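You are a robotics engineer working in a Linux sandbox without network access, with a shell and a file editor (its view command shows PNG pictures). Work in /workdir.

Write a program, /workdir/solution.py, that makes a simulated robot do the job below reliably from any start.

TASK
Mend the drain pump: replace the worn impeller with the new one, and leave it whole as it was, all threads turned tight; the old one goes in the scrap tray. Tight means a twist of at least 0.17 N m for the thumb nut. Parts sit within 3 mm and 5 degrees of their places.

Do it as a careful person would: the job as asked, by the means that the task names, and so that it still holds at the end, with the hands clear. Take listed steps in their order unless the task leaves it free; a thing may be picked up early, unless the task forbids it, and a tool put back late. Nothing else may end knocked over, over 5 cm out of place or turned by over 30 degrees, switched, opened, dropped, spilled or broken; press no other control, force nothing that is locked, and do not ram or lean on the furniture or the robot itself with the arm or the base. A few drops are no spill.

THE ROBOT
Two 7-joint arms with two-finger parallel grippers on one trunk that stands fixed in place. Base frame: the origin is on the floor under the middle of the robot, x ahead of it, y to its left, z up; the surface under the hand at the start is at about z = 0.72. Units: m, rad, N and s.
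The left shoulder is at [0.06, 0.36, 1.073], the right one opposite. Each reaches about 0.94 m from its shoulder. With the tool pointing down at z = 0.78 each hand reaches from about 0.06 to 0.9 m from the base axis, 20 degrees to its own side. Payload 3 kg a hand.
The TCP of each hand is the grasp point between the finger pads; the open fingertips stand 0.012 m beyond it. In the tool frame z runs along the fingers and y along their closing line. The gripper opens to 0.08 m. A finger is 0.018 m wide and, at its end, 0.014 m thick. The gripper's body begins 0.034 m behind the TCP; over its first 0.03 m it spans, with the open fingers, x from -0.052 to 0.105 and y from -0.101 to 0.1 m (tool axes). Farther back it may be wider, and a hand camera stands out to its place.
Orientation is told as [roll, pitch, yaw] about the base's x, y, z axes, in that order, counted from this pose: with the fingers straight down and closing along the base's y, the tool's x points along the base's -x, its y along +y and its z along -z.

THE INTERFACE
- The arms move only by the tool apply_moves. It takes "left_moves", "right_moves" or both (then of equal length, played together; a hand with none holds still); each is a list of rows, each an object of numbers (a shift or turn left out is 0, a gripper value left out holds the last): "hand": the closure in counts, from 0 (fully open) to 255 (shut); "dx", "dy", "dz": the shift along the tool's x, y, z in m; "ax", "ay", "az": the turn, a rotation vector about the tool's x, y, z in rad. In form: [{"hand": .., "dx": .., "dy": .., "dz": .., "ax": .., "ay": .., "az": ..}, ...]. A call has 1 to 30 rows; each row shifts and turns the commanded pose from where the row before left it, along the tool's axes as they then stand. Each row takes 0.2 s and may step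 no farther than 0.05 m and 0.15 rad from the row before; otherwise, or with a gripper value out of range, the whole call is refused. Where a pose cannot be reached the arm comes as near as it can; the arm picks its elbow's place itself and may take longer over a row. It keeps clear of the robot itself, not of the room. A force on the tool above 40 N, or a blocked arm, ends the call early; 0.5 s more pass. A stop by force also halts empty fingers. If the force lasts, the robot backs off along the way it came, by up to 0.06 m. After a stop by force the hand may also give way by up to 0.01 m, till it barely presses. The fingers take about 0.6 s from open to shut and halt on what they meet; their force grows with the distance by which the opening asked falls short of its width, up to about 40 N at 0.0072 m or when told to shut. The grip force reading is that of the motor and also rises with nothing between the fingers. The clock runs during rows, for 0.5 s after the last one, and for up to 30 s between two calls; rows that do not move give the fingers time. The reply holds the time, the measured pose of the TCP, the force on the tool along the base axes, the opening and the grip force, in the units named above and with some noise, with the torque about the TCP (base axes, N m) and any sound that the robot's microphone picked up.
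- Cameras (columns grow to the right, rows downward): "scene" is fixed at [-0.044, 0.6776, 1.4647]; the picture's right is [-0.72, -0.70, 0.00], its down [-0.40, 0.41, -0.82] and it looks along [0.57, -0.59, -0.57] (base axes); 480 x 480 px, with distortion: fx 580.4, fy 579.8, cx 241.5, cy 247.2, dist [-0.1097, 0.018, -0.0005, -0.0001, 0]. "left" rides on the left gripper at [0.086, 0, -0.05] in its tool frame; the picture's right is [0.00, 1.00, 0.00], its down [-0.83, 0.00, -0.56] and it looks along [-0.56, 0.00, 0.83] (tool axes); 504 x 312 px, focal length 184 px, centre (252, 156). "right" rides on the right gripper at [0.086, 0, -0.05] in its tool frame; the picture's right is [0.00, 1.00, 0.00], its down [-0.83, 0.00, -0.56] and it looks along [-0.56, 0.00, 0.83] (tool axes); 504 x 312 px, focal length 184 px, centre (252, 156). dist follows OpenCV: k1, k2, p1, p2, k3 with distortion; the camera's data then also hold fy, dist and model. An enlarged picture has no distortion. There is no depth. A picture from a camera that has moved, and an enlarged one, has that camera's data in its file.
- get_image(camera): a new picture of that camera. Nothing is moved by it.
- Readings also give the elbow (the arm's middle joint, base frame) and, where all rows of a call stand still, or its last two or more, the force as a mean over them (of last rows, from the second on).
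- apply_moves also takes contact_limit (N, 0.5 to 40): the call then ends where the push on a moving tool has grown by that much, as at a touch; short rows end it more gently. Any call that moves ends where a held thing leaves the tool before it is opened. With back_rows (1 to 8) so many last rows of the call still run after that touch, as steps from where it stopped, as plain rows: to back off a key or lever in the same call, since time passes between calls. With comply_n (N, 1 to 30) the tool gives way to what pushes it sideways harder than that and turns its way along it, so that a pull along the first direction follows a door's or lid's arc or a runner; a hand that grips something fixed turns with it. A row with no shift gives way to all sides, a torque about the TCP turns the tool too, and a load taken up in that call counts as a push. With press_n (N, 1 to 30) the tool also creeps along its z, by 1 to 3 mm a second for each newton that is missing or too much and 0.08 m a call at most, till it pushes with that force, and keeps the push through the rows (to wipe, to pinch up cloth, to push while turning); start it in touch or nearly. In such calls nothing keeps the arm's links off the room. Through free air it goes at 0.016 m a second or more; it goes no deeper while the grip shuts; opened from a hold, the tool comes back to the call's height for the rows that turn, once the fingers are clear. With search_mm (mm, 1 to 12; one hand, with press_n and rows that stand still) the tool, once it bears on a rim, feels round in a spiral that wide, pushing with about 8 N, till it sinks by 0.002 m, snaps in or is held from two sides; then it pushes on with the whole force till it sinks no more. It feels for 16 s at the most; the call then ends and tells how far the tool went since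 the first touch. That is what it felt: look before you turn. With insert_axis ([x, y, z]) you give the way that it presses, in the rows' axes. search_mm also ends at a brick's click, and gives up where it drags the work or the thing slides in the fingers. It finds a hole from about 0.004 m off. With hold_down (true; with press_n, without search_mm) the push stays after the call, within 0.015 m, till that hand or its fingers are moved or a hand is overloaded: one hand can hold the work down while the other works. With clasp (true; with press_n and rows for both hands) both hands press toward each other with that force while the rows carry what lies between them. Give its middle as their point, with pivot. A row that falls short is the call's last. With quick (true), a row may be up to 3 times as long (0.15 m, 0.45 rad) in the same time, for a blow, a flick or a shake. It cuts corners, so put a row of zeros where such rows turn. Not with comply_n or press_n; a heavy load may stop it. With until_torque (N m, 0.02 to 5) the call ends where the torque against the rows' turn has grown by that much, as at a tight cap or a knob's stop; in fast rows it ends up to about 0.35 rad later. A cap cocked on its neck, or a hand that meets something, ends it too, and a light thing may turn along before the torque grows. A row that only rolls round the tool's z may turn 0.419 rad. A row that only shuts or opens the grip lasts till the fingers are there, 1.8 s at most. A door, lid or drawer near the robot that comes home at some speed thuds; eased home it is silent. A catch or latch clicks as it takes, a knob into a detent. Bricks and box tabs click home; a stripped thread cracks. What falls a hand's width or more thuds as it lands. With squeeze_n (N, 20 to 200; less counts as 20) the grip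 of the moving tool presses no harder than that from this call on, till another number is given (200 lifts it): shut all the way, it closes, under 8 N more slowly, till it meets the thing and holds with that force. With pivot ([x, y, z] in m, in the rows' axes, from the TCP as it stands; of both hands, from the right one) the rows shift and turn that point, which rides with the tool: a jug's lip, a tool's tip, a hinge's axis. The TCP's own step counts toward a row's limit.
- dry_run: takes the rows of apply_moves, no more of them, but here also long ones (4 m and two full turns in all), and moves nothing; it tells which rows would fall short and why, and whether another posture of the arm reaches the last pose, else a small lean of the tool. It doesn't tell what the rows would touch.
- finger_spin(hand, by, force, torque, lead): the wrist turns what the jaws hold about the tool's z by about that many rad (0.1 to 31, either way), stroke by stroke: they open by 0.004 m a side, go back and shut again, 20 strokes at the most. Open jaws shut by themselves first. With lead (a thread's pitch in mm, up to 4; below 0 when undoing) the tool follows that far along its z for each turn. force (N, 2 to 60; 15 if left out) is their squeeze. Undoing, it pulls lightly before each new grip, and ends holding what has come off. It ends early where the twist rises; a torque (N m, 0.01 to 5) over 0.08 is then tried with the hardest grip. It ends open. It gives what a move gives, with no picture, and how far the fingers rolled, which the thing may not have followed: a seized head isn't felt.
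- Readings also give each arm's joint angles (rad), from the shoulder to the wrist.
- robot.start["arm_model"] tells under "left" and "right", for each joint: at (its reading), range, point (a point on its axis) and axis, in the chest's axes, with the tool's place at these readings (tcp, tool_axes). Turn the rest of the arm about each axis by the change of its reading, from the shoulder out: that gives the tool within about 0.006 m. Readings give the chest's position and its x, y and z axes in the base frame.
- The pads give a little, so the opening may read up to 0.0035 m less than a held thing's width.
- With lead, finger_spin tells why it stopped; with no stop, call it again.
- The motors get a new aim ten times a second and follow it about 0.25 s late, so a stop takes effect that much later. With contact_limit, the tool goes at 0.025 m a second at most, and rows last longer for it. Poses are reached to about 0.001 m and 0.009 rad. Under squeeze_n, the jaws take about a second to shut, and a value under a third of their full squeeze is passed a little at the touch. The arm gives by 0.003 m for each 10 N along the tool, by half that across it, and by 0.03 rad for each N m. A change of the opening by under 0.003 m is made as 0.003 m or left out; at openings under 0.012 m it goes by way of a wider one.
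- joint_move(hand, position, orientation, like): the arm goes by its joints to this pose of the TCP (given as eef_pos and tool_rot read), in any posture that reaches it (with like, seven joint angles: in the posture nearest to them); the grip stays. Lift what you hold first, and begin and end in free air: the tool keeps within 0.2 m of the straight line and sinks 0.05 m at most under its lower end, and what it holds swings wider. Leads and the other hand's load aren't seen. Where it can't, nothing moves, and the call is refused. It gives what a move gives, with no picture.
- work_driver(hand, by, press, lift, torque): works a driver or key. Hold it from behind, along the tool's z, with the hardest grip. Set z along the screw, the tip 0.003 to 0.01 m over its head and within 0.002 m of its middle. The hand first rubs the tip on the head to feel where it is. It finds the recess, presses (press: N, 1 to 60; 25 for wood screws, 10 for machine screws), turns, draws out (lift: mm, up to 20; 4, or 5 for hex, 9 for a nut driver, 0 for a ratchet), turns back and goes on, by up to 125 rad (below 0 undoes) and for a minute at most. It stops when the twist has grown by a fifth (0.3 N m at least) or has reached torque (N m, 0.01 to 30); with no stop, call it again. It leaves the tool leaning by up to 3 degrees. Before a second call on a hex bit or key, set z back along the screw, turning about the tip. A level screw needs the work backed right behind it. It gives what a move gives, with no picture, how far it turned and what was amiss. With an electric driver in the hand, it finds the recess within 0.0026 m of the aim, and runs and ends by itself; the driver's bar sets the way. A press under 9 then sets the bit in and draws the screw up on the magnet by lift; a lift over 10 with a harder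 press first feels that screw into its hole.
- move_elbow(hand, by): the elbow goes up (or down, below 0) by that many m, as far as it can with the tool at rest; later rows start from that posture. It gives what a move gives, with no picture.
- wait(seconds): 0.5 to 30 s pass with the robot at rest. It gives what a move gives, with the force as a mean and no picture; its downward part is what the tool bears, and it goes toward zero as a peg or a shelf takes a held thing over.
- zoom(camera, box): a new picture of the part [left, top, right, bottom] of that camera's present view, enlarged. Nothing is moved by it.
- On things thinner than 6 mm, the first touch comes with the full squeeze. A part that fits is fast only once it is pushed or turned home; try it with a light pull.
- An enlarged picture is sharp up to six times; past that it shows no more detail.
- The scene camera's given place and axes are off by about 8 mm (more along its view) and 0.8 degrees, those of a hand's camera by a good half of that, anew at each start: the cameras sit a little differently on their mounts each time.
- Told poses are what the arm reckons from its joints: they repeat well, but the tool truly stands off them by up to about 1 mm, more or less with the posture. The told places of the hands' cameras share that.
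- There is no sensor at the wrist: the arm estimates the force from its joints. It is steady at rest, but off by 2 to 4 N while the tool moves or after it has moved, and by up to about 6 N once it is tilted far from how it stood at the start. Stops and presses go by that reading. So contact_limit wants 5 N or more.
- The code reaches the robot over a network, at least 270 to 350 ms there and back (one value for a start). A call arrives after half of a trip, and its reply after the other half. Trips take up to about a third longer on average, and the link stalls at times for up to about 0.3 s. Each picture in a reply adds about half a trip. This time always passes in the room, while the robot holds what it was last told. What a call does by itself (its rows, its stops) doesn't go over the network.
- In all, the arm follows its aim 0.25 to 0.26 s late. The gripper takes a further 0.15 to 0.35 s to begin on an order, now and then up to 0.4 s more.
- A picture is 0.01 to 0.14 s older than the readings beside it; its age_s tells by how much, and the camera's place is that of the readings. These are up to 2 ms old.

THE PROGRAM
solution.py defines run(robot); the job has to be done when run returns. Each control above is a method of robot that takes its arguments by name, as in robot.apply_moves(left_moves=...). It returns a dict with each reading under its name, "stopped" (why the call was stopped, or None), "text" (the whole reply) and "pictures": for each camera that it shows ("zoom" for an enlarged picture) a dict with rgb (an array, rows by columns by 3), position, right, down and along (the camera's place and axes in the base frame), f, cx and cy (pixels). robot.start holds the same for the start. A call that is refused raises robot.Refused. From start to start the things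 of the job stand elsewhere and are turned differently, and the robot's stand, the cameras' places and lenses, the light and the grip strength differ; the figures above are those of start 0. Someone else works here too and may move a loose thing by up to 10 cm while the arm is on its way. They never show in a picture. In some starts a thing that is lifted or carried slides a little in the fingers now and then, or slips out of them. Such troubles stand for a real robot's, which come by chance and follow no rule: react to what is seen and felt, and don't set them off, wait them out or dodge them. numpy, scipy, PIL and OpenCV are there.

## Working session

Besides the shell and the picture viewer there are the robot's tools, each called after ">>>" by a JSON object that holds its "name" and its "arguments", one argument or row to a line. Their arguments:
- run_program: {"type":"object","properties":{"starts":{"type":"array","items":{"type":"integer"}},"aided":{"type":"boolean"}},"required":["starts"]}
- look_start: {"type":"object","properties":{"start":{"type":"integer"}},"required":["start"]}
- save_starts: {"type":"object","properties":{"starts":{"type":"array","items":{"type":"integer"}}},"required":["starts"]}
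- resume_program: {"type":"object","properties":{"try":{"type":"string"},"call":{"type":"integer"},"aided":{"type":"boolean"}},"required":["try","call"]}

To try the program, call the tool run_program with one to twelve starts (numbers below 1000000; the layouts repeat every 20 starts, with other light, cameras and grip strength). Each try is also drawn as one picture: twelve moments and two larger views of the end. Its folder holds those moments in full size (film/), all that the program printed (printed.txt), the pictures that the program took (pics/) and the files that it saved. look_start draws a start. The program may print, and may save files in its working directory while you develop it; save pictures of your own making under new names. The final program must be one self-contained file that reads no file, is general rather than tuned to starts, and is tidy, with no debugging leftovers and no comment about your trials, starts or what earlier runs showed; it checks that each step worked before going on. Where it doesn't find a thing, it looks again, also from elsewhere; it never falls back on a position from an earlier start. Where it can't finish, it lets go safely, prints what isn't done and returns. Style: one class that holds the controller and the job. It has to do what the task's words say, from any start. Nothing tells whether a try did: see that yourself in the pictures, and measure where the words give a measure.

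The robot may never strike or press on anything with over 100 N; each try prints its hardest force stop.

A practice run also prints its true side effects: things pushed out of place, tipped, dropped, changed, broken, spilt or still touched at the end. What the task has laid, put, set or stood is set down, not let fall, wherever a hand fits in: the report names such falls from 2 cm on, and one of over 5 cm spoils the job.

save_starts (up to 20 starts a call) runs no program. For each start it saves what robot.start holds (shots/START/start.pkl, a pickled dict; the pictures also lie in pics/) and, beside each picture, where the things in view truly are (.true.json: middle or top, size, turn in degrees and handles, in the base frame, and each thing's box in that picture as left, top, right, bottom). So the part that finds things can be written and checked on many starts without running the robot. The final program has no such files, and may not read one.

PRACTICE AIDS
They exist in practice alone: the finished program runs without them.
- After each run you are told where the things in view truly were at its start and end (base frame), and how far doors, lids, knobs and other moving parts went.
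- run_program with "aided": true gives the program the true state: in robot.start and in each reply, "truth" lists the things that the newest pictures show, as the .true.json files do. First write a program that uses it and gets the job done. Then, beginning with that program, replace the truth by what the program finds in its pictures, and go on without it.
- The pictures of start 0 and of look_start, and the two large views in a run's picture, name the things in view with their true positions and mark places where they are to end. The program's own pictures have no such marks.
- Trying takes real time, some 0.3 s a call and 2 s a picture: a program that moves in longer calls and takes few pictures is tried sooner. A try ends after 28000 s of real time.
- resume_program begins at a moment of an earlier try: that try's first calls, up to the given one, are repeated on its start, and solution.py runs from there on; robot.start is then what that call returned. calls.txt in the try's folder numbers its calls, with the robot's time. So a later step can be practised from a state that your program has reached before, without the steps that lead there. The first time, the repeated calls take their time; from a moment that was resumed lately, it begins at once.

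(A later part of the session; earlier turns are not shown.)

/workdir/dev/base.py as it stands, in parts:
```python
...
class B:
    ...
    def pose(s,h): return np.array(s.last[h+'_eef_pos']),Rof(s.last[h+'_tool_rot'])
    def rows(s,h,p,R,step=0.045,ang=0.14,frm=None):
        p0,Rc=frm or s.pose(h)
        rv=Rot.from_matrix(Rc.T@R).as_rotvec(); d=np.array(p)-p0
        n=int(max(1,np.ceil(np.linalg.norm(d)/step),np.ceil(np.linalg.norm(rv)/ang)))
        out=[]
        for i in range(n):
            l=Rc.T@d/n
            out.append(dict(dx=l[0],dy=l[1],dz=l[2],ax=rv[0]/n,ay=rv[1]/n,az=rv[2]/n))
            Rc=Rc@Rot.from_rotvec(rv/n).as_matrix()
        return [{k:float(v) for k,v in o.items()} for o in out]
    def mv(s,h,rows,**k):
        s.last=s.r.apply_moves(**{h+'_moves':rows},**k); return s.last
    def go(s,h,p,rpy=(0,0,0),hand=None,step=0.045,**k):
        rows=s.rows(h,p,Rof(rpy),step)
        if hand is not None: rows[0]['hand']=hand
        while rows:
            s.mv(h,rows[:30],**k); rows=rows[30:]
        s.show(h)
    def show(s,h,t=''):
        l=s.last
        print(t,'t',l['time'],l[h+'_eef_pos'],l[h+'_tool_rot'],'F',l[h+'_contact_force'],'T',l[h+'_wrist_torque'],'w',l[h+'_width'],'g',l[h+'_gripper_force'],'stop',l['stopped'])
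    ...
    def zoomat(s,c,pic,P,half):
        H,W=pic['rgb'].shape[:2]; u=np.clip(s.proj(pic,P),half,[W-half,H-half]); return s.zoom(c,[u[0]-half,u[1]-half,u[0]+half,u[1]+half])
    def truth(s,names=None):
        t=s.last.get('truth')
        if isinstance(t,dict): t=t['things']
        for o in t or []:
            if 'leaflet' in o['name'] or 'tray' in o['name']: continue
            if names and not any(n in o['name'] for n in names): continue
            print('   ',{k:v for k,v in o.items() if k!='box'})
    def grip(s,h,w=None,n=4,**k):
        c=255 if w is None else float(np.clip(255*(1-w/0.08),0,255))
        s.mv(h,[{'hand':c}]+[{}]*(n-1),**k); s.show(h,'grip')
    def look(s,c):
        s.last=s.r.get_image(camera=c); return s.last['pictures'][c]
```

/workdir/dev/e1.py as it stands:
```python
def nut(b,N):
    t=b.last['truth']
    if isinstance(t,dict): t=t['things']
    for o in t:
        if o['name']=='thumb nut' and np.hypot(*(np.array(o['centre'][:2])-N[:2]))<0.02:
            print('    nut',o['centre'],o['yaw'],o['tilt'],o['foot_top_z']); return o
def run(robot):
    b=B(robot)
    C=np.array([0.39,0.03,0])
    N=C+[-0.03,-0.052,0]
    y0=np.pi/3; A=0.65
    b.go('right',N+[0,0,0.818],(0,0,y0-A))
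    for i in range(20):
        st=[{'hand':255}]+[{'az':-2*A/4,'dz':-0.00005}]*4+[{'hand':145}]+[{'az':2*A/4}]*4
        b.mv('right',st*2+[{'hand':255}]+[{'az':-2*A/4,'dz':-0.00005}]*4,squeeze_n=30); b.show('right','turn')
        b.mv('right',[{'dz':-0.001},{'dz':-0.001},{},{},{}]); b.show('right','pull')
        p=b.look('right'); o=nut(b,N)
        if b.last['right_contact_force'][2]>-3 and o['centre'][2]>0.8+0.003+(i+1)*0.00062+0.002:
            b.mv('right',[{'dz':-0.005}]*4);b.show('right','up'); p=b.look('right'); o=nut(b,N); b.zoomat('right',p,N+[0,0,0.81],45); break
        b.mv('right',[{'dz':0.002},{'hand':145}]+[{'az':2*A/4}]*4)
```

```bash
cd /workdir; python3 - <<'E'
s=open('dev/base.py').read()
s=s.replace("s.last=s.r.get_image(camera=c); return s.last['pictures'][c]","r=s.r.get_image(camera=c); s.last=dict(s.last,truth=r.get('truth')); return r['pictures'][c]")
s=s.replace("p0,Rc=frm or s.pose(h)","p0,Rc=frm or s.cmd[h]")
s=s.replace("s.last=s.r.apply_moves(**{h+'_moves':rows},**k); return s.last","""s.last=s.r.apply_moves(**{h+'_moves':rows},**k)
        if s.last['stopped'] or 'press_n' in k or 'comply_n' in k: s.cmd[h]=s.pose(h)
        else:
            p,R=s.cmd[h]
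            for r in rows:
                p=p+R@[r.get(a,0) for a in('dx','dy','dz')]; R=R@Rot.from_rotvec([r.get(a,0) for a in('ax','ay','az')]).as_matrix()
            s.cmd[h]=p,R
        return s.last""")
open('dev/base.py','w').write(s)
E
sed -i 's/    b.go(.right.,N+\[0,0,0.818\]/    b.cmd["right"]=(N+[0,0,0.815],Rof((0,0,y0-A))); b.go("right",N+[0,0,0.818]/' dev/e1.py
cat dev/base.py dev/e1.py > solution.py
```

```text
(no output)
```

>>> {"name": "resume_program", "arguments": {
  "try": "runs/006_start13",
  "call": 52,
  "aided": true
}}

```text
start 13: the program ran to its end; ended at 389 s after 81 calls; force stops 0; side effects: none; picture: runs/008_start13/film.png
truly, at the start (base frame, m): new impeller middle [0.469, 0.196, 0.735], turned 75.0 degrees; yellow strainer middle [0.39, 0.03, 0.809], turned -90.0 degrees; grey pump cover middle [0.405, 0.03, 0.822], turned -90.0 degrees; thumb nut middle [0.45, 0.03, 0.801], turned -90.0 degrees; thumb nut middle [0.36, 0.082, 0.801], turned -90.0 degrees; thumb nut middle [0.36, -0.022, 0.801], turned -90.0 degrees; scrap tray top [0.383, -0.233, 0.724], turned -73.0 degrees; pump leaflet middle [0.678, -0.055, 0.853], turned -90.0 degrees; scrap tray middle [0.383, -0.233, 0.735], turned -73.0 degrees
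truly, at the end (base frame, m): new impeller middle [0.469, 0.196, 0.735], turned 75.0 degrees; wear plate middle [0.39, 0.03, 0.789], turned -90.0 degrees; grey pump cover middle [0.405, 0.03, 0.822], turned -90.0 degrees; thumb nut middle [0.45, 0.03, 0.801], turned -90.0 degrees; thumb nut middle [0.36, 0.082, 0.801], turned -90.0 degrees; thumb nut middle [0.36, -0.022, 0.807], turned 4.0 degrees; scrap tray top [0.383, -0.233, 0.724], turned -73.0 degrees; scrap tray middle [0.383, -0.233, 0.735], turned -73.0 degrees; pump leaflet middle [0.678, -0.055, 0.853], turned -90.0 degrees
07, -0.12] w 0.0 g 6.9 stop None
    nut [0.36, -0.022, 0.807] 4.0 0 [0.798, 0.816]
turn t 276.0 [0.3597, -0.0236, 0.8344] [-0.004, 0.0, 1.213] F [0.0, 0.6, -0.3] T [-0.09, -0.12, -0.23] w 0.0 g 8.0 stop None
pull t 277.9 [0.3597, -0.0239, 0.8354] [-0.003, 0.0, 1.205] F [0.2, 0.7, -0.3] T [-0.11, -0.07, -0.16] w 0.0 g 8.3 stop None
    nut [0.36, -0.022, 0.807] 4.0 0 [0.798, 0.816]
turn t 291.7 [0.3599, -0.0236, 0.8347] [-0.002, 0.0, 1.209] F [0.0, -2.0, -2.1] T [0.35, -0.14, -0.01] w 0.0 g 8.3 stop None
pull t 293.5 [0.3604, -0.0237, 0.8372] [-0.001, 0.0, 1.202] F [-0.1, -1.6, -0.4] T [0.26, -0.08, -0.09] w 0.0 g 7.9 stop None
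    nut [0.36, -0.022, 0.807] 4.0 0 [0.798, 0.816]
turn t 306.8 [0.3602, -0.023, 0.836] [-0.003, 0.003, 1.209] F [-1.9, -1.2, 0.1] T [0.26, -0.14, -0.23] w 0.0 g 7.6 stop None
pull t 308.6 [0.3606, -0.0229, 0.8383] [-0.003, 0.003, 1.201] F [-1.8, -0.9, 0.1] T [0.15, -0.17, -0.28] w 0.0 g 7.3 stop None
    nut [0.36, -0.022, 0.807] 4.0 0 [0.798, 0.816]
turn t 322.0 [0.3605, -0.0236, 0.8373] [-0.005, 0.0, 1.211] F [-0.8, 0.5, -1.4] T [-0.1, -0.14, 0.08] w 0.0008 g 0.0 stop None
pull t 323.8 [0.3604, -0.0234, 0.8394] [-0.005, 0.0, 1.203] F [-1.0, 0.7, -1.1] T [-0.12, -0.13, -0.07] w 0.0008 g 0.0 stop None
    nut [0.36, -0.022, 0.807] 4.0 0 [0.798, 0.816]
turn t 337.0 [0.3603, -0.0234, 0.8385] [-0.003, 0.0, 1.208] F [0.4, -0.4, -0.9] T [0.2, 0.04, -0.09] w 0.0 g 0.1 stop None
pull t 338.8 [0.3602, -0.0234, 0.8407] [-0.004, 0.0, 1.201] F [0.5, -0.9, -1.0] T [0.26, 0.05, -0.06] w 0.0 g 0.1 stop None
    nut [0.36, -0.022, 0.807] 4.0 0 [0.798, 0.816]
turn t 352.7 [0.3601, -0.0236, 0.84] [-0.005, 0.002, 1.213] F [-1.6, -0.8, -0.9] T [0.01, -0.2, -0.12] w 0.0 g 5.5 stop None
pull t 354.5 [0.3598, -0.0234, 0.8418] [-0.003, 0.002, 1.204] F [-2.0, -0.6, -1.3] T [-0.02, -0.22, -0.13] w 0.0 g 5.7 stop None
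    nut [0.36, -0.022, 0.807] 4.0 0 [0.798, 0.816]
turn t 368.4 [0.3609, -0.0235, 0.8409] [-0.002, 0.002, 1.212] F [-0.2, 0.3, 1.0] T [-0.02, 0.01, 0.01] w 0.0 g 28.7 stop None
pull t 370.2 [0.3607, -0.0234, 0.843] [-0.002, 0.001, 1.206] F [-0.7, 0.4, 0.6] T [-0.02, -0.06, -0.07] w 0.0 g 28.5 stop None
    nut [0.36, -0.022, 0.807] 4.0 0 [0.798, 0.816]
turn t 383.8 [0.3603, -0.0238, 0.8422] [0.002, 0.002, 1.21] F [1.0, 0.0, -0.4] T [0.15, 0.06, 0.03] w 0.0 g 8.7 stop None
pull t 385.6 [0.36, -0.0237, 0.8442] [0.002, 0.002, 1.202] F [0.6, -0.2, -1.3] T [0.13, 0.02, -0.01] w 0.0 g 8.4 stop None
    nut [0.36, -0.022, 0.807] 4.0 0 [0.798, 0.816]
```

```bash
cd /workdir; cat $(ls -d runs/* | tail -1)/printed.txt | cut -c1-170 | head -40
```

```text
 t 93.4 [0.3589, -0.0219, 0.818] [0.003, -0.001, 0.4] F [-0.9, 1.9, -0.6] T [-0.12, -0.01, -0.08] w 0.0346 g 0.1 stop None
turn t 102.4 [0.3604, -0.0223, 0.8191] [0.002, 0.002, 1.698] F [3.0, -2.3, 0.8] T [0.01, 0.06, 0.0] w 0.0236 g 28.1 stop None
pull t 104.2 [0.3604, -0.0223, 0.8191] [0.004, 0.002, 1.698] F [4.3, -0.8, -5.0] T [0.0, 0.06, 0.01] w 0.0236 g 28.3 stop None
    nut [0.36, -0.022, 0.804] 85.0 0 [0.795, 0.813]
turn t 116.6 [0.3603, -0.0229, 0.82] [0.0, -0.003, 1.698] F [3.0, -2.9, 1.1] T [-0.05, 0.06, 0.07] w 0.0239 g 30.0 stop None
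pull t 118.4 [0.3603, -0.0229, 0.82] [0.0, -0.001, 1.698] F [4.1, -1.6, -4.7] T [-0.05, 0.04, 0.07] w 0.0239 g 29.4 stop None
    nut [0.36, -0.022, 0.805] -52.0 0 [0.796, 0.814]
turn t 129.6 [0.3603, -0.0224, 0.8211] [0.002, -0.002, 1.703] F [2.6, -2.7, 0.6] T [0.06, 0.15, -0.11] w 0.0239 g 29.4 stop None
pull t 131.4 [0.3603, -0.0224, 0.8211] [0.002, 0.0, 1.703] F [3.8, -1.7, -5.3] T [0.07, 0.13, -0.1] w 0.0239 g 29.3 stop None
    nut [0.36, -0.022, 0.806] 158.0 0 [0.797, 0.815]
turn t 143.3 [0.3602, -0.0227, 0.8223] [0.002, 0.0, 1.7] F [0.2, -1.7, -0.7] T [0.04, -0.1, -0.18] w 0.0236 g 28.0 stop None
pull t 145.1 [0.3602, -0.0227, 0.8223] [0.002, 0.0, 1.7] F [0.9, -1.4, -3.4] T [0.07, -0.11, -0.17] w 0.0236 g 27.6 stop None
    nut [0.36, -0.022, 0.806] 22.0 0 [0.797, 0.815]
turn t 157.1 [0.3603, -0.0225, 0.8238] [0.0, 0.0, 1.701] F [2.2, -2.2, -0.6] T [0.07, 0.05, 0.04] w 0.0239 g 29.4 stop None
pull t 158.9 [0.3603, -0.0225, 0.8238] [0.0, 0.002, 1.701] F [3.6, -0.9, -6.3] T [0.07, 0.02, 0.03] w 0.0239 g 29.2 stop None
    nut [0.36, -0.022, 0.807] -113.0 0 [0.798, 0.816]
turn t 171.2 [0.3599, -0.0221, 0.8253] [-0.004, 0.003, 1.698] F [2.1, -2.5, 0.4] T [0.1, -0.14, -0.09] w 0.0236 g 29.2 stop None
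pull t 173.0 [0.3597, -0.0219, 0.8263] [-0.004, 0.003, 1.698] F [2.2, -2.6, -0.3] T [0.17, -0.15, -0.13] w 0.0236 g 29.1 stop None
    nut [0.36, -0.022, 0.808] 108.0 2 [0.799, 0.818]
turn t 185.2 [0.3595, -0.022, 0.8259] [-0.002, 0.004, 1.7] F [0.2, 0.0, -0.9] T [0.11, -0.06, -0.12] w 0.0239 g 28.9 stop None
pull t 187.0 [0.3596, -0.0218, 0.8277] [-0.002, 0.004, 1.696] F [0.2, -0.7, -1.2] T [0.2, -0.02, -0.17] w 0.0239 g 29.0 stop None
    nut [0.36, -0.022, 0.809] -25.0 2 [0.799, 0.819]
turn t 199.3 [0.3599, -0.0219, 0.8276] [0.0, 0.0, 1.696] F [-0.8, 0.4, -0.9] T [0.07, -0.07, 0.02] w 0.0232 g 26.2 stop None
pull t 200.9 [0.3526, -0.0222, 0.8304] [0.014, 0.002, 1.703] F [-13.7, -1.7, 5.5] T [0.25, 0.18, -0.1] w 0.0038 g 8.2 stop stopped in row 3 (right hand): the held thing l
    nut [0.36, -0.022, 0.807] -140.0 0 [0.798, 0.816]
turn t 213.6 [0.3625, -0.0246, 0.8304] [-0.002, 0.004, 1.206] F [-0.5, -0.4, -0.7] T [0.33, -0.01, -0.01] w 0.0 g 13.6 stop stopped in row 24 (right hand): the held thing
pull t 215.4 [0.3603, -0.0237, 0.8309] [-0.002, 0.002, 1.203] F [-0.5, -0.8, -0.6] T [0.26, -0.11, -0.15] w 0.0 g 14.0 stop None
    nut [0.36, -0.022, 0.807] 4.0 0 [0.798, 0.816]
turn t 229.2 [0.3601, -0.0233, 0.8306] [-0.003, 0.002, 1.213] F [-1.5, 0.2, -0.6] T [0.17, -0.12, -0.09] w 0.0 g 7.7 stop None
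pull t 231.0 [0.3604, -0.0234, 0.8322] [-0.003, 0.002, 1.204] F [-1.5, 0.3, -0.7] T [0.13, -0.09, -0.09] w 0.0 g 7.9 stop None
    nut [0.36, -0.022, 0.807] 4.0 0 [0.798, 0.816]
turn t 244.8 [0.361, -0.0234, 0.8317] [-0.003, 0.003, 1.211] F [0.1, -0.8, 0.1] T [0.21, 0.14, 0.08] w 0.0 g 7.5 stop None
pull t 246.6 [0.3608, -0.0232, 0.8328] [-0.003, 0.004, 1.208] F [-0.1, -0.6, 0.6] T [0.19, 0.1, 0.03] w 0.0 g 7.2 stop None
    nut [0.36, -0.022, 0.807] 4.0 0 [0.798, 0.816]
turn t 260.6 [0.3602, -0.0234, 0.8323] [-0.002, 0.003, 1.213] F [-0.4, 0.1, 0.1] T [-0.11, -0.03, -0.11] w 0.0 g 6.8 stop None
pull t 262.4 [0.3601, -0.0233, 0.8345] [-0.002, 0.003, 1.205] F [-0.7, -0.5, -0.1] T [-0.06, -0.07, -0.12] w 0.0 g 6.9 stop None
    nut [0.36, -0.022, 0.807] 4.0 0 [0.798, 0.816]
turn t 276.0 [0.3597, -0.0236, 0.8344] [-0.004, 0.0, 1.213] F [0.0, 0.6, -0.3] T [-0.09, -0.12, -0.23] w 0.0 g 8.0 stop None
pull t 277.9 [0.3597, -0.0239, 0.8354] [-0.003, 0.0, 1.205] F [0.2, 0.7, -0.3] T [-0.11, -0.07, -0.16] w 0.0 g 8.3 stop None
    nut [0.36, -0.022, 0.807] 4.0 0 [0.798, 0.816]
```

```bash
cd /workdir; python3 - <<'E'
s=open('dev/base.py').read()
a=s.index("    def rows("); b=s.index("    def mv(")
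s=s[:a]+'''    def rows(s,h,p,R,step=0.045,ang=0.14,frm=None):
        p0,Ra=frm or s.cmd[h]
        rv=Rot.from_matrix(Ra.T@R).as_rotvec(); d=np.array(p)-p0
        n=int(max(1,np.ceil(np.linalg.norm(d)/step),np.ceil(np.linalg.norm(rv)/ang)))
        out=[]; pc,Rc=p0,Ra
        for i in range(1,n+1):
            l=np.round(Rc.T@(p0+d*i/n-pc),4)
            a=np.round(Rot.from_matrix(Rc.T@Ra@Rot.from_rotvec(rv*i/n).as_matrix()).as_rotvec(),3)
            out.append(dict(dx=l[0],dy=l[1],dz=l[2],ax=a[0],ay=a[1],az=a[2]))
            pc=pc+Rc@l; Rc=Rc@Rot.from_rotvec(a).as_matrix()
        return [{k:float(v) for k,v in o.items()} for o in out]
'''+s[b:]
open('dev/base.py','w').write(s)
E
cat > dev/e1.py <<'E'
def unscrew(b,h,N,y0,park):
    A=0.7
    b.go(h,N+[0,0,0.93],(0,0,y0*0.5),hand=140)
    b.go(h,N+[0,0,0.93],(0,0,y0-A))
    b.go(h,N+[0,0,0.83],(0,0,y0-A))
    b.go(h,N+[0,0,0.8145],(0,0,y0-A),contact_limit=8)
    fw=[{'hand':255},{'az':-0.35},{'az':-0.35,'dz':-0.0001},{'az':-0.35},{'az':-0.35,'dz':-0.0001}]
    bk=[{'hand':150}]+[{'az':0.35}]*4
    for i in range(8):
        b.mv(h,(fw+bk)*3,squeeze_n=30); b.show(h,'turn')
    for i in range(8):
        b.mv(h,fw+[{},{}],squeeze_n=30); z0=b.last[h+'_eef_pos'][2]; b.show(h,'turn')
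        b.mv(h,[{'dz':-0.001},{'dz':-0.001},{},{},{}]); b.show(h,'pull')
        if b.last[h+'_eef_pos'][2]-z0>0.001: break
        b.mv(h,[{'dz':0.002}]+bk)
    p=b.look(h); b.truth(['nut'])
    b.go(h,N+[0,0,0.88],(0,0,y0+A),step=0.01)
    p=b.look(h); b.truth(['nut']); b.zoomat(h,p,N+[0,0,0.85],50)
    b.go(h,N+[0,0,0.90],(0,0,y0*0.5))
    b.go(h,np.array(park)+[0,0,0.90],(0,0,0))
    b.go(h,np.array(park)+[0,0,0.755],(0,0,0))
    b.go(h,np.array(park)+[0,0,0.735],(0,0,0),contact_limit=5)
    b.grip(h,0.045)
    b.go(h,np.array(park)+[0,0,0.79],(0,0,0))
    p=b.look(h); b.truth(['nut']); b.zoomat(h,p,np.array(park)+[0,0,0.735],30)
    b.go(h,np.array(park)+[0,0,0.93],(0,0,0))
def run(robot):
    b=B(robot)
    C=np.array([0.39,0.03,0])
    b.go('left',[0.35,0.45,1.05])
    unscrew(b,'right',C+[-0.03,-0.052,0],np.pi/3,[0.28,-0.11,0])
    b.go('right',[0.35,-0.45,1.05])
    unscrew(b,'left',C+[-0.03,0.052,0],-np.pi/3,[0.28,0.17,0])
    unscrew(b,'left',C+[0.06,0,0],-np.pi,[0.28,0.24,0])
    b.go('left',C+[-0.02,0,0.92],hand=0)
    p=b.look('left'); b.truth(); b.zoomat('left',p,C+[0,0,0.81],70)
E
cat dev/base.py dev/e1.py > solution.py
```

```text
(no output)
```

>>> {"name": "run_program", "arguments": {
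  "starts": [13],
  "aided": true
}}

```text
start 13: the program ran to its end; ended at 434 s after 131 calls; force stops 1, the hardest at 80 N; side effects: pump housing is still touched; picture: runs/009_start13/film.png
truly, at the start (base frame, m): new impeller middle [0.469, 0.196, 0.735], turned 75.0 degrees; yellow strainer middle [0.39, 0.03, 0.809], turned -90.0 degrees; grey pump cover middle [0.405, 0.03, 0.822], turned -90.0 degrees; thumb nut middle [0.45, 0.03, 0.801], turned -90.0 degrees; thumb nut middle [0.36, 0.082, 0.801], turned -90.0 degrees; thumb nut middle [0.36, -0.022, 0.801], turned -90.0 degrees; scrap tray top [0.383, -0.233, 0.724], turned -73.0 degrees; pump leaflet middle [0.678, -0.055, 0.853], turned -90.0 degrees; scrap tray middle [0.383, -0.233, 0.735], turned -73.0 degrees
truly, at the end (base frame, m): new impeller middle [0.469, 0.196, 0.735], turned 75.0 degrees; wear plate middle [0.391, 0.03, 0.789], turned -90.0 degrees; grey pump cover middle [0.408, 0.027, 0.826], turned -90.0 degrees; thumb nut middle [0.285, 0.235, 0.729], turned 55.0 degrees; thumb nut middle [0.278, 0.169, 0.729], turned -45.0 degrees; thumb nut middle [0.28, -0.109, 0.729], turned -124.0 degrees; scrap tray top [0.383, -0.233, 0.724], turned -73.0 degrees; scrap tray middle [0.383, -0.233, 0.735], turned -73.0 degrees; pump leaflet middle [0.678, -0.055, 0.853], turned -90.0 degrees
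one
 t 423.8 [0.2841, 0.235, 0.7556] [-0.002, -0.002, -0.039] F [-0.1, -0.3, 0.4] T [0.13, 0.25, 0.09] w 0.0243 g 25.9 stop None
 t 425.5 [0.2845, 0.235, 0.7421] [0.0, 0.0, -0.039] F [1.5, 0.5, -0.2] T [-0.31, 0.11, 0.15] w 0.0243 g 25.2 stop stopped in row 1 (left hand): the force on the tool changed by as much as was asked; the commanded pose now lies on the row's line, as far along as the tool got
grip t 427.7 [0.2845, 0.2349, 0.7423] [0.0, 0.0, -0.039] F [1.8, 0.5, 0.3] T [-0.32, 0.14, 0.15] w 0.0452 g 0.0 stop None
 t 429.0 [0.2797, 0.2396, 0.7902] [0.004, 0.002, -0.002] F [0.3, -0.4, -0.9] T [-0.09, -0.08, 0.16] w 0.0452 g 0.0 stop None
    {'name': 'thumb nut', 'centre': [0.285, 0.235, 0.729], 'size': [0.025, 0.025, 0.018], 'yaw': 55.0, 'tilt': 0, 'foot_top_z': [0.72, 0.738]}
    {'name': 'thumb nut', 'centre': [0.278, 0.169, 0.729], 'size': [0.025, 0.025, 0.018], 'yaw': -45.0, 'tilt': 0, 'foot_top_z': [0.72, 0.738]}
    {'name': 'thumb nut', 'centre': [0.28, -0.109, 0.729], 'size': [0.025, 0.025, 0.018], 'yaw': -124.0, 'tilt': 0, 'foot_top_z': [0.72, 0.738]}
 t 431.3 [0.2815, 0.2389, 0.8248] [0.004, 0.002, -0.004] F [0.4, 1.0, 0.1] T [-0.16, 0.09, 0.15] w 0.0452 g 0.1 stop None
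 t 433.4 [0.3636, 0.0416, 0.8191] [0.012, -0.016, -0.007] F [-3.2, 1.3, 1.7] T [-0.39, -0.25, -0.05] w 0.0802 g 0.1 stop stopped in row 6 (left hand): the force on the tool passed its limit at 80 N (the readings are from after the stop); the commanded pose is now the measured one
    {'name': 'new impeller', 'centre': [0.469, 0.196, 0.735], 'size': [0.046, 0.046, 0.03], 'yaw': 75.0, 'tilt': 0, 'foot_top_z': [0.72, 0.75]}
    {'name': 'wear plate', 'centre': [0.391, 0.03, 0.789], 'size': [0.07, 0.07, 0.022], 'yaw': -90.0, 'tilt': 0, 'foot_top_z': [0.778, 0.8]}
    {'name': 'yellow strainer', 'centre': [0.391, 0.029, 0.81], 'size': [0.04, 0.04, 0.045], 'yaw': -90.0, 'tilt': 1, 'foot_top_z': [0.787, 0.832]}
    {'name': 'grey pump cover', 'centre': [0.408, 0.027, 0.825], 'size': [0.122, 0.109, 0.07], 'yaw': -90.0, 'tilt': 8, 'foot_top_z': [0.78, 0.871]}
    {'name': 'thumb nut', 'centre': [0.285, 0.235, 0.729], 'size': [0.025, 0.025, 0.018], 'yaw': 55.0, 'tilt': 0, 'foot_top_z': [0.72, 0.738]}
    {'name': 'thumb nut', 'centre': [0.278, 0.169, 0.729], 'size': [0.025, 0.025, 0.018], 'yaw': -45.0, 'tilt': 0, 'foot_top_z': [0.72, 0.738]}
    {'name': 'thumb nut', 'centre': [0.28, -0.109, 0.729], 'size': [0.025, 0.025, 0.018], 'yaw': -124.0, 'tilt': 0, 'foot_top_z': [0.72, 0.738]}
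```

```bash
cd /workdir; cat $(ls -d runs/* | tail -1)/printed.txt | cut -c1-150 | grep -v "^ t.*None"
```

```text
turn t 20.5 [0.3609, -0.0215, 0.8159] [0.004, 0.0, 0.335] F [-0.1, 1.5, -0.1] T [-0.05, 0.02, 0.08] w 0.0334 g 0.0 stop None
turn t 30.7 [0.3608, -0.022, 0.8162] [0.002, 0.0, 0.335] F [-0.2, 1.6, -0.7] T [-0.11, -0.08, -0.06] w 0.0331 g 0.0 stop None
turn t 40.1 [0.3606, -0.0215, 0.8166] [0.002, 0.0, 0.34] F [-0.2, -1.2, 0.4] T [0.29, 0.04, -0.07] w 0.0338 g 0.1 stop None
turn t 49.1 [0.3606, -0.0217, 0.8177] [0.002, 0.0, 0.338] F [1.2, -0.2, 0.3] T [0.09, 0.13, 0.05] w 0.0331 g 0.0 stop None
turn t 59.0 [0.3609, -0.0214, 0.8177] [0.005, 0.002, 0.34] F [0.2, 2.0, -2.0] T [-0.29, 0.04, 0.09] w 0.0327 g 0.1 stop None
turn t 69.2 [0.3605, -0.0213, 0.8188] [0.005, -0.002, 0.339] F [0.7, 0.8, 1.0] T [0.01, 0.0, 0.01] w 0.0327 g 0.2 stop None
turn t 79.2 [0.3602, -0.0213, 0.8191] [0.004, 0.002, 0.338] F [-0.9, 0.4, 0.9] T [0.01, -0.19, -0.02] w 0.0327 g 0.1 stop None
turn t 88.2 [0.3605, -0.0214, 0.8194] [0.004, 0.0, 0.338] F [0.6, -0.6, 1.3] T [0.01, 0.1, -0.03] w 0.0327 g 0.0 stop None
turn t 91.0 [0.3603, -0.0215, 0.8197] [0.0, -0.002, 1.745] F [-0.6, -1.1, 1.3] T [-0.02, -0.13, -0.08] w 0.0236 g 26.1 stop None
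pull t 92.8 [0.3603, -0.0215, 0.8197] [0.0, -0.002, 1.745] F [-0.1, -0.2, -6.1] T [0.01, -0.11, -0.06] w 0.0236 g 26.1 stop None
turn t 97.9 [0.36, -0.0215, 0.8203] [0.004, 0.0, 1.744] F [-1.4, 0.6, 0.5] T [-0.02, 0.03, 0.09] w 0.0239 g 26.8 stop None
pull t 99.7 [0.36, -0.0215, 0.8203] [0.004, 0.0, 1.744] F [-1.2, 1.5, -6.3] T [-0.04, 0.03, 0.08] w 0.0239 g 26.2 stop None
turn t 104.9 [0.36, -0.0216, 0.8208] [0.002, 0.002, 1.745] F [0.2, -0.4, 0.3] T [0.06, 0.03, 0.01] w 0.0239 g 26.1 stop None
pull t 106.6 [0.3602, -0.0215, 0.8209] [0.002, 0.002, 1.745] F [0.4, 0.1, -3.2] T [0.06, 0.02, 0.01] w 0.0239 g 26.4 stop None
turn t 111.8 [0.3602, -0.0215, 0.8207] [0.004, 0.0, 1.744] F [0.1, 0.8, -0.1] T [-0.01, 0.08, -0.05] w 0.0236 g 26.5 stop None
pull t 113.6 [0.3602, -0.0215, 0.8207] [0.004, 0.0, 1.744] F [0.2, 1.8, -6.7] T [-0.01, 0.09, -0.04] w 0.0236 g 26.1 stop None
turn t 118.6 [0.3602, -0.0215, 0.8212] [-0.001, 0.0, 1.744] F [-1.4, 0.5, 0.2] T [0.04, -0.04, 0.05] w 0.0239 g 26.4 stop None
pull t 120.3 [0.3602, -0.0215, 0.8212] [-0.001, 0.0, 1.744] F [-0.8, 1.6, -6.6] T [0.05, -0.04, 0.03] w 0.0239 g 26.0 stop None
turn t 125.5 [0.3601, -0.0216, 0.821] [0.002, 0.002, 1.742] F [-0.4, 0.1, -0.1] T [0.02, 0.03, -0.01] w 0.0239 g 25.8 stop None
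pull t 127.3 [0.3601, -0.0216, 0.8228] [0.0, 0.002, 1.74] F [-0.3, 0.7, -1.5] T [0.03, 0.1, -0.13] w 0.0239 g 25.9 stop None
    {'name': 'thumb nut', 'centre': [0.45, 0.03, 0.801], 'size': [0.025, 0.025, 0.018], 'yaw': -90.0, 'tilt': 0, 'foot_top_z': [0.792, 0.81]}
    {'name': 'thumb nut', 'centre': [0.36, 0.082, 0.801], 'size': [0.025, 0.025, 0.018], 'yaw': -90.0, 'tilt': 0, 'foot_top_z': [0.792, 0.81]}
    {'name': 'thumb nut', 'centre': [0.36, -0.022, 0.809], 'size': [0.025, 0.025, 0.018], 'yaw': -24.0, 'tilt': 0, 'foot_top_z': [0.8, 0.818]}
    {'name': 'thumb nut', 'centre': [0.45, 0.03, 0.801], 'size': [0.025, 0.025, 0.018], 'yaw': -90.0, 'tilt': 0, 'foot_top_z': [0.792, 0.81]}
    {'name': 'thumb nut', 'centre': [0.36, 0.082, 0.801], 'size': [0.025, 0.025, 0.018], 'yaw': -90.0, 'tilt': 0, 'foot_top_z': [0.792, 0.81]}
    {'name': 'thumb nut', 'centre': [0.36, -0.022, 0.867], 'size': [0.025, 0.025, 0.018], 'yaw': -24.0, 'tilt': 0, 'foot_top_z': [0.858, 0.876]}
 t 138.3 [0.2807, -0.1091, 0.7427] [0.002, 0.0, -0.002] F [-0.8, 0.4, -0.2] T [-0.18, -0.07, -0.03] w 0.0239 g 26.4 stop stopped in row 1 (right hand)
grip t 140.3 [0.2798, -0.1097, 0.7425] [0.0, 0.0, -0.002] F [-1.0, 0.2, 0.1] T [-0.08, -0.05, -0.04] w 0.0452 g 0.1 stop None
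    {'name': 'thumb nut', 'centre': [0.45, 0.03, 0.801], 'size': [0.025, 0.025, 0.018], 'yaw': -90.0, 'tilt': 0, 'foot_top_z': [0.792, 0.81]}
    {'name': 'thumb nut', 'centre': [0.36, 0.082, 0.801], 'size': [0.025, 0.025, 0.018], 'yaw': -90.0, 'tilt': 0, 'foot_top_z': [0.792, 0.81]}
    {'name': 'thumb nut', 'centre': [0.28, -0.109, 0.729], 'size': [0.025, 0.025, 0.018], 'yaw': -124.0, 'tilt': 0, 'foot_top_z': [0.72, 0.738]}
turn t 165.2 [0.3599, 0.0813, 0.8143] [0.002, 0.002, -1.75] F [-0.4, 0.3, -0.3] T [-0.13, 0.16, 0.3] w 0.0327 g 0.0 stop None
turn t 175.2 [0.3597, 0.0811, 0.8147] [-0.004, 0.001, -1.751] F [0.6, 0.3, -1.4] T [0.08, 0.15, 0.02] w 0.0331 g 0.1 stop None
turn t 184.4 [0.3604, 0.0814, 0.8154] [0.0, 0.002, -1.749] F [0.9, 0.6, 0.5] T [-0.27, 0.01, 0.21] w 0.0327 g 0.0 stop None
turn t 193.9 [0.36, 0.0811, 0.8159] [-0.003, 0.002, -1.754] F [0.6, -0.1, -1.4] T [-0.11, -0.05, -0.17] w 0.0327 g 0.0 stop None
turn t 203.1 [0.3594, 0.0809, 0.8168] [0.0, 0.003, -1.751] F [0.2, 0.3, 0.8] T [-0.09, -0.01, 0.05] w 0.0327 g 0.2 stop None
turn t 212.4 [0.3599, 0.0811, 0.8178] [0.0, 0.0, -1.752] F [0.3, 1.0, -0.8] T [-0.25, 0.09, 0.12] w 0.0331 g 0.1 stop None
turn t 222.4 [0.3598, 0.0809, 0.8185] [0.004, 0.004, -1.753] F [0.7, 1.3, 0.1] T [-0.15, 0.23, 0.18] w 0.0327 g 0.1 stop None
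turn t 231.8 [0.3597, 0.0812, 0.819] [-0.002, 0.003, -1.751] F [0.0, 0.7, 1.1] T [-0.3, 0.01, 0.09] w 0.0334 g 0.0 stop None
turn t 234.4 [0.3609, 0.0822, 0.819] [0.0, 0.002, -0.335] F [2.1, 2.5, 0.2] T [-0.31, 0.1, 0.04] w 0.0239 g 26.0 stop None
pull t 236.2 [0.361, 0.0823, 0.819] [0.001, 0.002, -0.335] F [3.4, 0.9, -5.6] T [-0.31, 0.06, 0.05] w 0.0239 g 25.4 stop None
turn t 241.3 [0.3609, 0.082, 0.819] [0.0, 0.002, -0.338] F [2.9, 2.5, 0.0] T [-0.07, -0.1, 0.16] w 0.0239 g 26.3 stop None
pull t 243.1 [0.3609, 0.082, 0.819] [0.0, 0.002, -0.338] F [3.9, 0.4, -5.6] T [-0.09, -0.13, 0.16] w 0.0239 g 26.1 stop None
turn t 248.3 [0.3611, 0.0821, 0.8191] [0.0, 0.003, -0.337] F [2.1, 1.5, -0.5] T [-0.17, 0.09, 0.17] w 0.0236 g 30.0 stop None
pull t 250.1 [0.3611, 0.0821, 0.8191] [0.0, 0.003, -0.337] F [3.3, -0.3, -5.9] T [-0.2, 0.08, 0.17] w 0.0236 g 29.5 stop None
turn t 255.2 [0.3612, 0.082, 0.8194] [0.0, 0.002, -0.339] F [2.6, 2.9, 0.0] T [-0.32, 0.1, 0.14] w 0.0239 g 25.3 stop None
pull t 257.0 [0.3612, 0.082, 0.8194] [0.0, 0.002, -0.339] F [3.5, 0.9, -5.6] T [-0.37, 0.07, 0.14] w 0.0239 g 25.8 stop None
turn t 262.0 [0.361, 0.0821, 0.8198] [0.0, 0.004, -0.337] F [3.0, 2.7, 0.9] T [-0.09, 0.06, 0.05] w 0.0239 g 26.4 stop None
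pull t 263.8 [0.361, 0.0821, 0.8198] [-0.002, 0.003, -0.335] F [4.2, 0.9, -4.7] T [-0.13, 0.04, 0.08] w 0.0239 g 25.5 stop None
turn t 268.5 [0.3608, 0.0817, 0.8197] [0.006, 0.002, -0.338] F [3.7, 2.3, 1.2] T [-0.05, 0.14, -0.01] w 0.0236 g 25.8 stop None
pull t 270.3 [0.3607, 0.0816, 0.8211] [0.006, 0.002, -0.338] F [3.8, 2.0, -0.2] T [-0.11, 0.17, -0.09] w 0.0236 g 25.9 stop None
    {'name': 'thumb nut', 'centre': [0.45, 0.03, 0.801], 'size': [0.025, 0.025, 0.018], 'yaw': -90.0, 'tilt': 0, 'foot_top_z': [0.792, 0.81]}
    {'name': 'thumb nut', 'centre': [0.36, 0.082, 0.808], 'size': [0.025, 0.025, 0.018], 'yaw': -64.0, 'tilt': 0, 'foot_top_z': [0.799, 0.817]}
    {'name': 'thumb nut', 'centre': [0.28, -0.109, 0.729], 'size': [0.025, 0.025, 0.018], 'yaw': -124.0, 'tilt': 0, 'foot_top_z': [0.72, 0.738]}
    {'name': 'thumb nut', 'centre': [0.45, 0.03, 0.801], 'size': [0.025, 0.025, 0.018], 'yaw': -90.0, 'tilt': 0, 'foot_top_z': [0.792, 0.81]}
    {'name': 'thumb nut', 'centre': [0.359, 0.081, 0.866], 'size': [0.025, 0.025, 0.018], 'yaw': -65.0, 'tilt': 1, 'foot_top_z': [0.857, 0.876]}
    {'name': 'thumb nut', 'centre': [0.28, -0.109, 0.729], 'size': [0.025, 0.025, 0.018], 'yaw': -124.0, 'tilt': 0, 'foot_top_z': [0.72, 0.738]}
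 t 281.9 [0.2797, 0.1692, 0.7418] [-0.002, 0.002, 0.0] F [-0.2, 0.4, 0.8] T [-0.21, 0.18, 0.19] w 0.0236 g 25.8 stop stopped in row 1 (left hand): the
grip t 283.8 [0.2797, 0.1691, 0.7419] [-0.002, 0.0, 0.0] F [-0.1, 0.4, 1.3] T [-0.22, 0.18, 0.18] w 0.0448 g 0.0 stop None
    {'name': 'thumb nut', 'centre': [0.45, 0.03, 0.801], 'size': [0.025, 0.025, 0.018], 'yaw': -90.0, 'tilt': 0, 'foot_top_z': [0.792, 0.81]}
    {'name': 'thumb nut', 'centre': [0.278, 0.169, 0.729], 'size': [0.025, 0.025, 0.018], 'yaw': -45.0, 'tilt': 0, 'foot_top_z': [0.72, 0.738]}
    {'name': 'thumb nut', 'centre': [0.28, -0.109, 0.729], 'size': [0.025, 0.025, 0.018], 'yaw': -124.0, 'tilt': 0, 'foot_top_z': [0.72, 0.738]}
turn t 307.9 [0.4504, 0.0303, 0.8156] [-0.007, 0.002, 2.437] F [0.0, 0.0, 0.9] T [-0.15, -0.07, 0.11] w 0.0338 g 0.1 stop None
turn t 318.1 [0.45, 0.0299, 0.8156] [-0.005, 0.003, 2.433] F [0.6, 0.9, 0.4] T [-0.12, -0.11, 0.06] w 0.0331 g 0.2 stop None
turn t 327.3 [0.4496, 0.0294, 0.8163] [-0.007, 0.0, 2.437] F [0.6, 1.1, 0.4] T [-0.3, 0.01, 0.21] w 0.0327 g 0.0 stop None
turn t 336.5 [0.4497, 0.0297, 0.8168] [-0.002, 0.0, 2.431] F [0.9, 0.8, 0.0] T [0.06, 0.05, 0.07] w 0.0331 g 0.1 stop None
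turn t 345.5 [0.4498, 0.0294, 0.8174] [0.0, 0.002, 2.437] F [-0.3, 0.6, -0.4] T [-0.04, -0.11, 0.15] w 0.0331 g 0.1 stop None
turn t 354.6 [0.4494, 0.0296, 0.8179] [-0.005, -0.002, 2.433] F [0.3, 0.0, -0.1] T [-0.04, 0.01, 0.11] w 0.0327 g 0.0 stop None
turn t 364.2 [0.4497, 0.03, 0.8187] [-0.005, 0.002, 2.438] F [-0.2, 0.5, 2.0] T [-0.29, -0.01, 0.05] w 0.0327 g 0.0 stop None
turn t 374.6 [0.4495, 0.0299, 0.8192] [-0.004, -0.002, 2.438] F [0.0, 0.9, 0.3] T [-0.45, -0.2, 0.14] w 0.0331 g 0.1 stop None
turn t 377.4 [0.4501, 0.0304, 0.8196] [-0.005, -0.001, -2.442] F [-0.1, 0.5, 0.8] T [-0.19, 0.07, 0.05] w 0.0236 g 26.5 stop None
pull t 379.1 [0.4501, 0.0304, 0.8196] [-0.004, 0.0, -2.442] F [3.1, 0.7, -4.9] T [-0.23, 0.03, 0.04] w 0.0236 g 26.1 stop None
turn t 384.1 [0.4504, 0.0306, 0.8201] [-0.003, 0.002, -2.435] F [2.9, 2.0, 0.8] T [0.02, 0.34, 0.13] w 0.0239 g 25.8 stop None
pull t 385.9 [0.4503, 0.0306, 0.8201] [-0.003, 0.002, -2.435] F [4.3, 0.6, -4.8] T [-0.01, 0.29, 0.13] w 0.0239 g 25.7 stop None
turn t 391.0 [0.4503, 0.0306, 0.8201] [-0.004, 0.002, -2.435] F [1.4, 2.3, 1.2] T [-0.02, 0.03, 0.27] w 0.0239 g 26.1 stop None
pull t 392.8 [0.4503, 0.0306, 0.8201] [-0.004, 0.004, -2.435] F [2.9, 1.1, -4.3] T [-0.04, 0.01, 0.27] w 0.0239 g 26.3 stop None
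turn t 397.8 [0.4501, 0.0307, 0.8201] [-0.003, -0.001, -2.431] F [2.5, 2.0, -0.1] T [-0.13, 0.0, 0.24] w 0.0236 g 25.7 stop None
pull t 399.6 [0.4501, 0.0307, 0.8201] [-0.003, 0.0, -2.431] F [4.1, 0.7, -5.7] T [-0.13, -0.01, 0.26] w 0.0236 g 26.4 stop None
turn t 404.7 [0.4503, 0.0306, 0.8203] [-0.002, 0.003, -2.437] F [0.6, 1.5, 0.9] T [0.05, -0.1, 0.17] w 0.0239 g 26.0 stop None
pull t 406.5 [0.4503, 0.0306, 0.8203] [-0.002, 0.003, -2.437] F [2.5, 0.5, -4.5] T [0.03, -0.11, 0.13] w 0.0239 g 26.0 stop None
turn t 411.5 [0.4499, 0.0303, 0.8208] [-0.003, 0.0, -2.438] F [0.8, 1.8, 0.9] T [-0.29, -0.23, 0.23] w 0.0243 g 25.9 stop None
pull t 413.3 [0.4499, 0.0304, 0.822] [-0.004, 0.0, -2.44] F [0.1, 0.9, 0.2] T [-0.29, -0.31, 0.23] w 0.0243 g 26.1 stop None
    {'name': 'thumb nut', 'centre': [0.45, 0.03, 0.808], 'size': [0.025, 0.025, 0.018], 'yaw': -82.0, 'tilt': 0, 'foot_top_z': [0.799, 0.817]}
    {'name': 'thumb nut', 'centre': [0.278, 0.169, 0.729], 'size': [0.025, 0.025, 0.018], 'yaw': -45.0, 'tilt': 0, 'foot_top_z': [0.72, 0.738]}
    {'name': 'thumb nut', 'centre': [0.28, -0.109, 0.729], 'size': [0.025, 0.025, 0.018], 'yaw': -124.0, 'tilt': 0, 'foot_top_z': [0.72, 0.738]}
    {'name': 'thumb nut', 'centre': [0.45, 0.029, 0.866], 'size': [0.025, 0.025, 0.018], 'yaw': -82.0, 'tilt': 0, 'foot_top_z': [0.857, 0.875]}
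    {'name': 'thumb nut', 'centre': [0.278, 0.169, 0.729], 'size': [0.025, 0.025, 0.018], 'yaw': -45.0, 'tilt': 0, 'foot_top_z': [0.72, 0.738]}
    {'name': 'thumb nut', 'centre': [0.28, -0.109, 0.729], 'size': [0.025, 0.025, 0.018], 'yaw': -124.0, 'tilt': 0, 'foot_top_z': [0.72, 0.738]}
 t 425.5 [0.2845, 0.235, 0.7421] [0.0, 0.0, -0.039] F [1.5, 0.5, -0.2] T [-0.31, 0.11, 0.15] w 0.0243 g 25.2 stop stopped in row 1 (left hand): the fo
grip t 427.7 [0.2845, 0.2349, 0.7423] [0.0, 0.0, -0.039] F [1.8, 0.5, 0.3] T [-0.32, 0.14, 0.15] w 0.0452 g 0.0 stop None
    {'name': 'thumb nut', 'centre': [0.285, 0.235, 0.729], 'size': [0.025, 0.025, 0.018], 'yaw': 55.0, 'tilt': 0, 'foot_top_z': [0.72, 0.738]}
    {'name': 'thumb nut', 'centre': [0.278, 0.169, 0.729], 'size': [0.025, 0.025, 0.018], 'yaw': -45.0, 'tilt': 0, 'foot_top_z': [0.72, 0.738]}
    {'name': 'thumb nut', 'centre': [0.28, -0.109, 0.729], 'size': [0.025, 0.025, 0.018], 'yaw': -124.0, 'tilt': 0, 'foot_top_z': [0.72, 0.738]}
 t 433.4 [0.3636, 0.0416, 0.8191] [0.012, -0.016, -0.007] F [-3.2, 1.3, 1.7] T [-0.39, -0.25, -0.05] w 0.0802 g 0.1 stop stopped in row 6 (left hand):
    {'name': 'new impeller', 'centre': [0.469, 0.196, 0.735], 'size': [0.046, 0.046, 0.03], 'yaw': 75.0, 'tilt': 0, 'foot_top_z': [0.72, 0.75]}
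    {'name': 'wear plate', 'centre': [0.391, 0.03, 0.789], 'size': [0.07, 0.07, 0.022], 'yaw': -90.0, 'tilt': 0, 'foot_top_z': [0.778, 0.8]}
    {'name': 'yellow strainer', 'centre': [0.391, 0.029, 0.81], 'size': [0.04, 0.04, 0.045], 'yaw': -90.0, 'tilt': 1, 'foot_top_z': [0.787, 0.832]}
    {'name': 'grey pump cover', 'centre': [0.408, 0.027, 0.825], 'size': [0.122, 0.109, 0.07], 'yaw': -90.0, 'tilt': 8, 'foot_top_z': [0.78, 0.871]}
    {'name': 'thumb nut', 'centre': [0.285, 0.235, 0.729], 'size': [0.025, 0.025, 0.018], 'yaw': 55.0, 'tilt': 0, 'foot_top_z': [0.72, 0.738]}
    {'name': 'thumb nut', 'centre': [0.278, 0.169, 0.729], 'size': [0.025, 0.025, 0.018], 'yaw': -45.0, 'tilt': 0, 'foot_top_z': [0.72, 0.738]}
    {'name': 'thumb nut', 'centre': [0.28, -0.109, 0.729], 'size': [0.025, 0.025, 0.018], 'yaw': -124.0, 'tilt': 0, 'foot_top_z': [0.72, 0.738]}
```

```bash
cd /workdir; grep "^ t" runs/009_start13/printed.txt | tail -10 | cut -c1-110; tail -14 runs/009_start13/calls.txt; cat dev/base.py | sed -n 18,40p
```

```text
 t 296.4 [0.45, 0.0302, 0.8298] [-0.003, -0.003, 2.442] F [-0.2, 0.5, 2.0] T [-0.27, 0.21, -0.1] w 0.0376 g 0.
 t 297.8 [0.4499, 0.0305, 0.8145] [-0.003, -0.002, 2.442] F [-0.3, 0.7, 0.8] T [-0.28, -0.01, 0.14] w 0.0376 g
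 t 415.7 [0.4498, 0.0296, 0.8801] [-0.004, 0.0, -2.44] F [-0.3, 0.7, -1.3] T [-0.31, 0.12, 0.04] w 0.0243 g 26
 t 418.7 [0.4502, 0.0296, 0.9] [-0.002, 0.002, -1.576] F [-0.3, -0.2, -0.8] T [-0.17, 0.06, -0.1] w 0.0243 g 2
 t 422.1 [0.2843, 0.2342, 0.9008] [-0.002, -0.002, -0.045] F [0.7, -0.2, -1.1] T [-0.22, 0.16, 0.04] w 0.0243 
 t 423.8 [0.2841, 0.235, 0.7556] [-0.002, -0.002, -0.039] F [-0.1, -0.3, 0.4] T [0.13, 0.25, 0.09] w 0.0243 g 
 t 425.5 [0.2845, 0.235, 0.7421] [0.0, 0.0, -0.039] F [1.5, 0.5, -0.2] T [-0.31, 0.11, 0.15] w 0.0243 g 25.2 s
 t 429.0 [0.2797, 0.2396, 0.7902] [0.004, 0.002, -0.002] F [0.3, -0.4, -0.9] T [-0.09, -0.08, 0.16] w 0.0452 g
 t 431.3 [0.2815, 0.2389, 0.8248] [0.004, 0.002, -0.004] F [0.4, 1.0, 0.1] T [-0.16, 0.09, 0.15] w 0.0452 g 0.
 t 433.4 [0.3636, 0.0416, 0.8191] [0.012, -0.016, -0.007] F [-3.2, 1.3, 1.7] T [-0.39, -0.25, -0.05] w 0.0802 
118 416.0 s get_image
119 416.4 s zoom
120 418.7 s apply_moves
121 422.1 s apply_moves
122 423.8 s apply_moves
123 425.5 s apply_moves
124 427.7 s apply_moves
125 429.0 s apply_moves
126 429.2 s get_image
127 429.7 s zoom
128 431.3 s apply_moves
129 433.4 s apply_moves
130 433.7 s get_image
131 434.1 s zoom
            out.append(dict(dx=l[0],dy=l[1],dz=l[2],ax=a[0],ay=a[1],az=a[2]))
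            pc=pc+Rc@l; Rc=Rc@Rot.from_rotvec(a).as_matrix()
        return [{k:float(v) for k,v in o.items()} for o in out]
    def mv(s,h,rows,**k):
        s.last=s.r.apply_moves(**{h+'_moves':rows},**k)
        if s.last['stopped'] or 'press_n' in k or 'comply_n' in k: s.cmd[h]=s.pose(h)
        else:
            p,R=s.cmd[h]
            for r in rows:
                p=p+R@[r.get(a,0) for a in('dx','dy','dz')]; R=R@Rot.from_rotvec([r.get(a,0) for a in('ax','ay','az')]).as_matrix()
            s.cmd[h]=p,R
        return s.last
    def go(s,h,p,rpy=(0,0,0),hand=None,step=0.045,**k):
        rows=s.rows(h,p,Rof(rpy),step)
        if hand is not None: rows[0]['hand']=hand
        while rows:
            s.mv(h,rows[:30],**k); rows=rows[30:]
        s.show(h)
    def show(s,h,t=''):
        l=s.last
        print(t,'t',l['time'],l[h+'_eef_pos'],l[h+'_tool_rot'],'F',l[h+'_contact_force'],'T',l[h+'_wrist_torque'],'w',l[h+'_width'],'g',l[h+'_gripper_force'],'stop',l['stopped'])
    def proj(s,pic,P):
        d=np.array(P)-pic['position']
```

```bash
cd /workdir; cat > dev/e1.py <<'E'
def run(robot):
    b=B(robot) if 'left_eef_pos' in robot.start else None
    if b is None:
        robot.start=robot.wait(seconds=0.5); b=B(robot)
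    C=np.array([0.39,0.03,0])
    print(b.last['left_joint angles'])
    r=robot.dry_run(left_moves=[{'dz':-0.14}]); print(r['text'], [k for k in r])
    r=robot.dry_run(left_moves=[{'dx':-0.06},{'dz':-0.14}]); print(r['text'])
    b.go('left',[0.34,0.22,0.80]); b.go('left',[0.34,0.22,0.93]); print(b.last['left_joint angles'])
    assert b.last['left_eef_pos'][2]>0.92
    b.go('left',C+[-0.0,0,0.93],hand=0)
    b.go('left',C+[-0.0,0,0.88])
    p=b.look('left'); b.zoomat('left',p,C+[0,0,0.82],70)
    b.go('left',C+[0,0,0.85],contact_limit=8)
    b.grip('left',squeeze_n=30)
    p=b.look('left'); b.zoomat('left',p,C+[0,0,0.83],80)
    b.go('left',C+[0,0,0.855],step=0.002)
    b.go('left',C+[0,0,0.92],step=0.01)
    p=b.look('left'); b.truth(['cover','plate','strai'])
    P=np.array([0.40,0.33,0])
    b.go('left',P+[0,0,0.92])
    b.go('left',P+[0,0,0.80])
    b.go('left',P+[0,0,0.775],contact_limit=6)
    b.grip('left',0.07)
    b.go('left',P+[0,0,0.93])
    p=b.look('left'); b.truth(['cover'])
    b.go('left',C+[0,0,0.93])
    b.go('left',C+[0,0,0.86])
    p=b.look('left'); b.truth(['plate','strai','cap','imp']); b.zoomat('left',p,C+[0,0,0.81],60)
E
cat dev/base.py dev/e1.py > solution.py
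```

```text
(no output)
```

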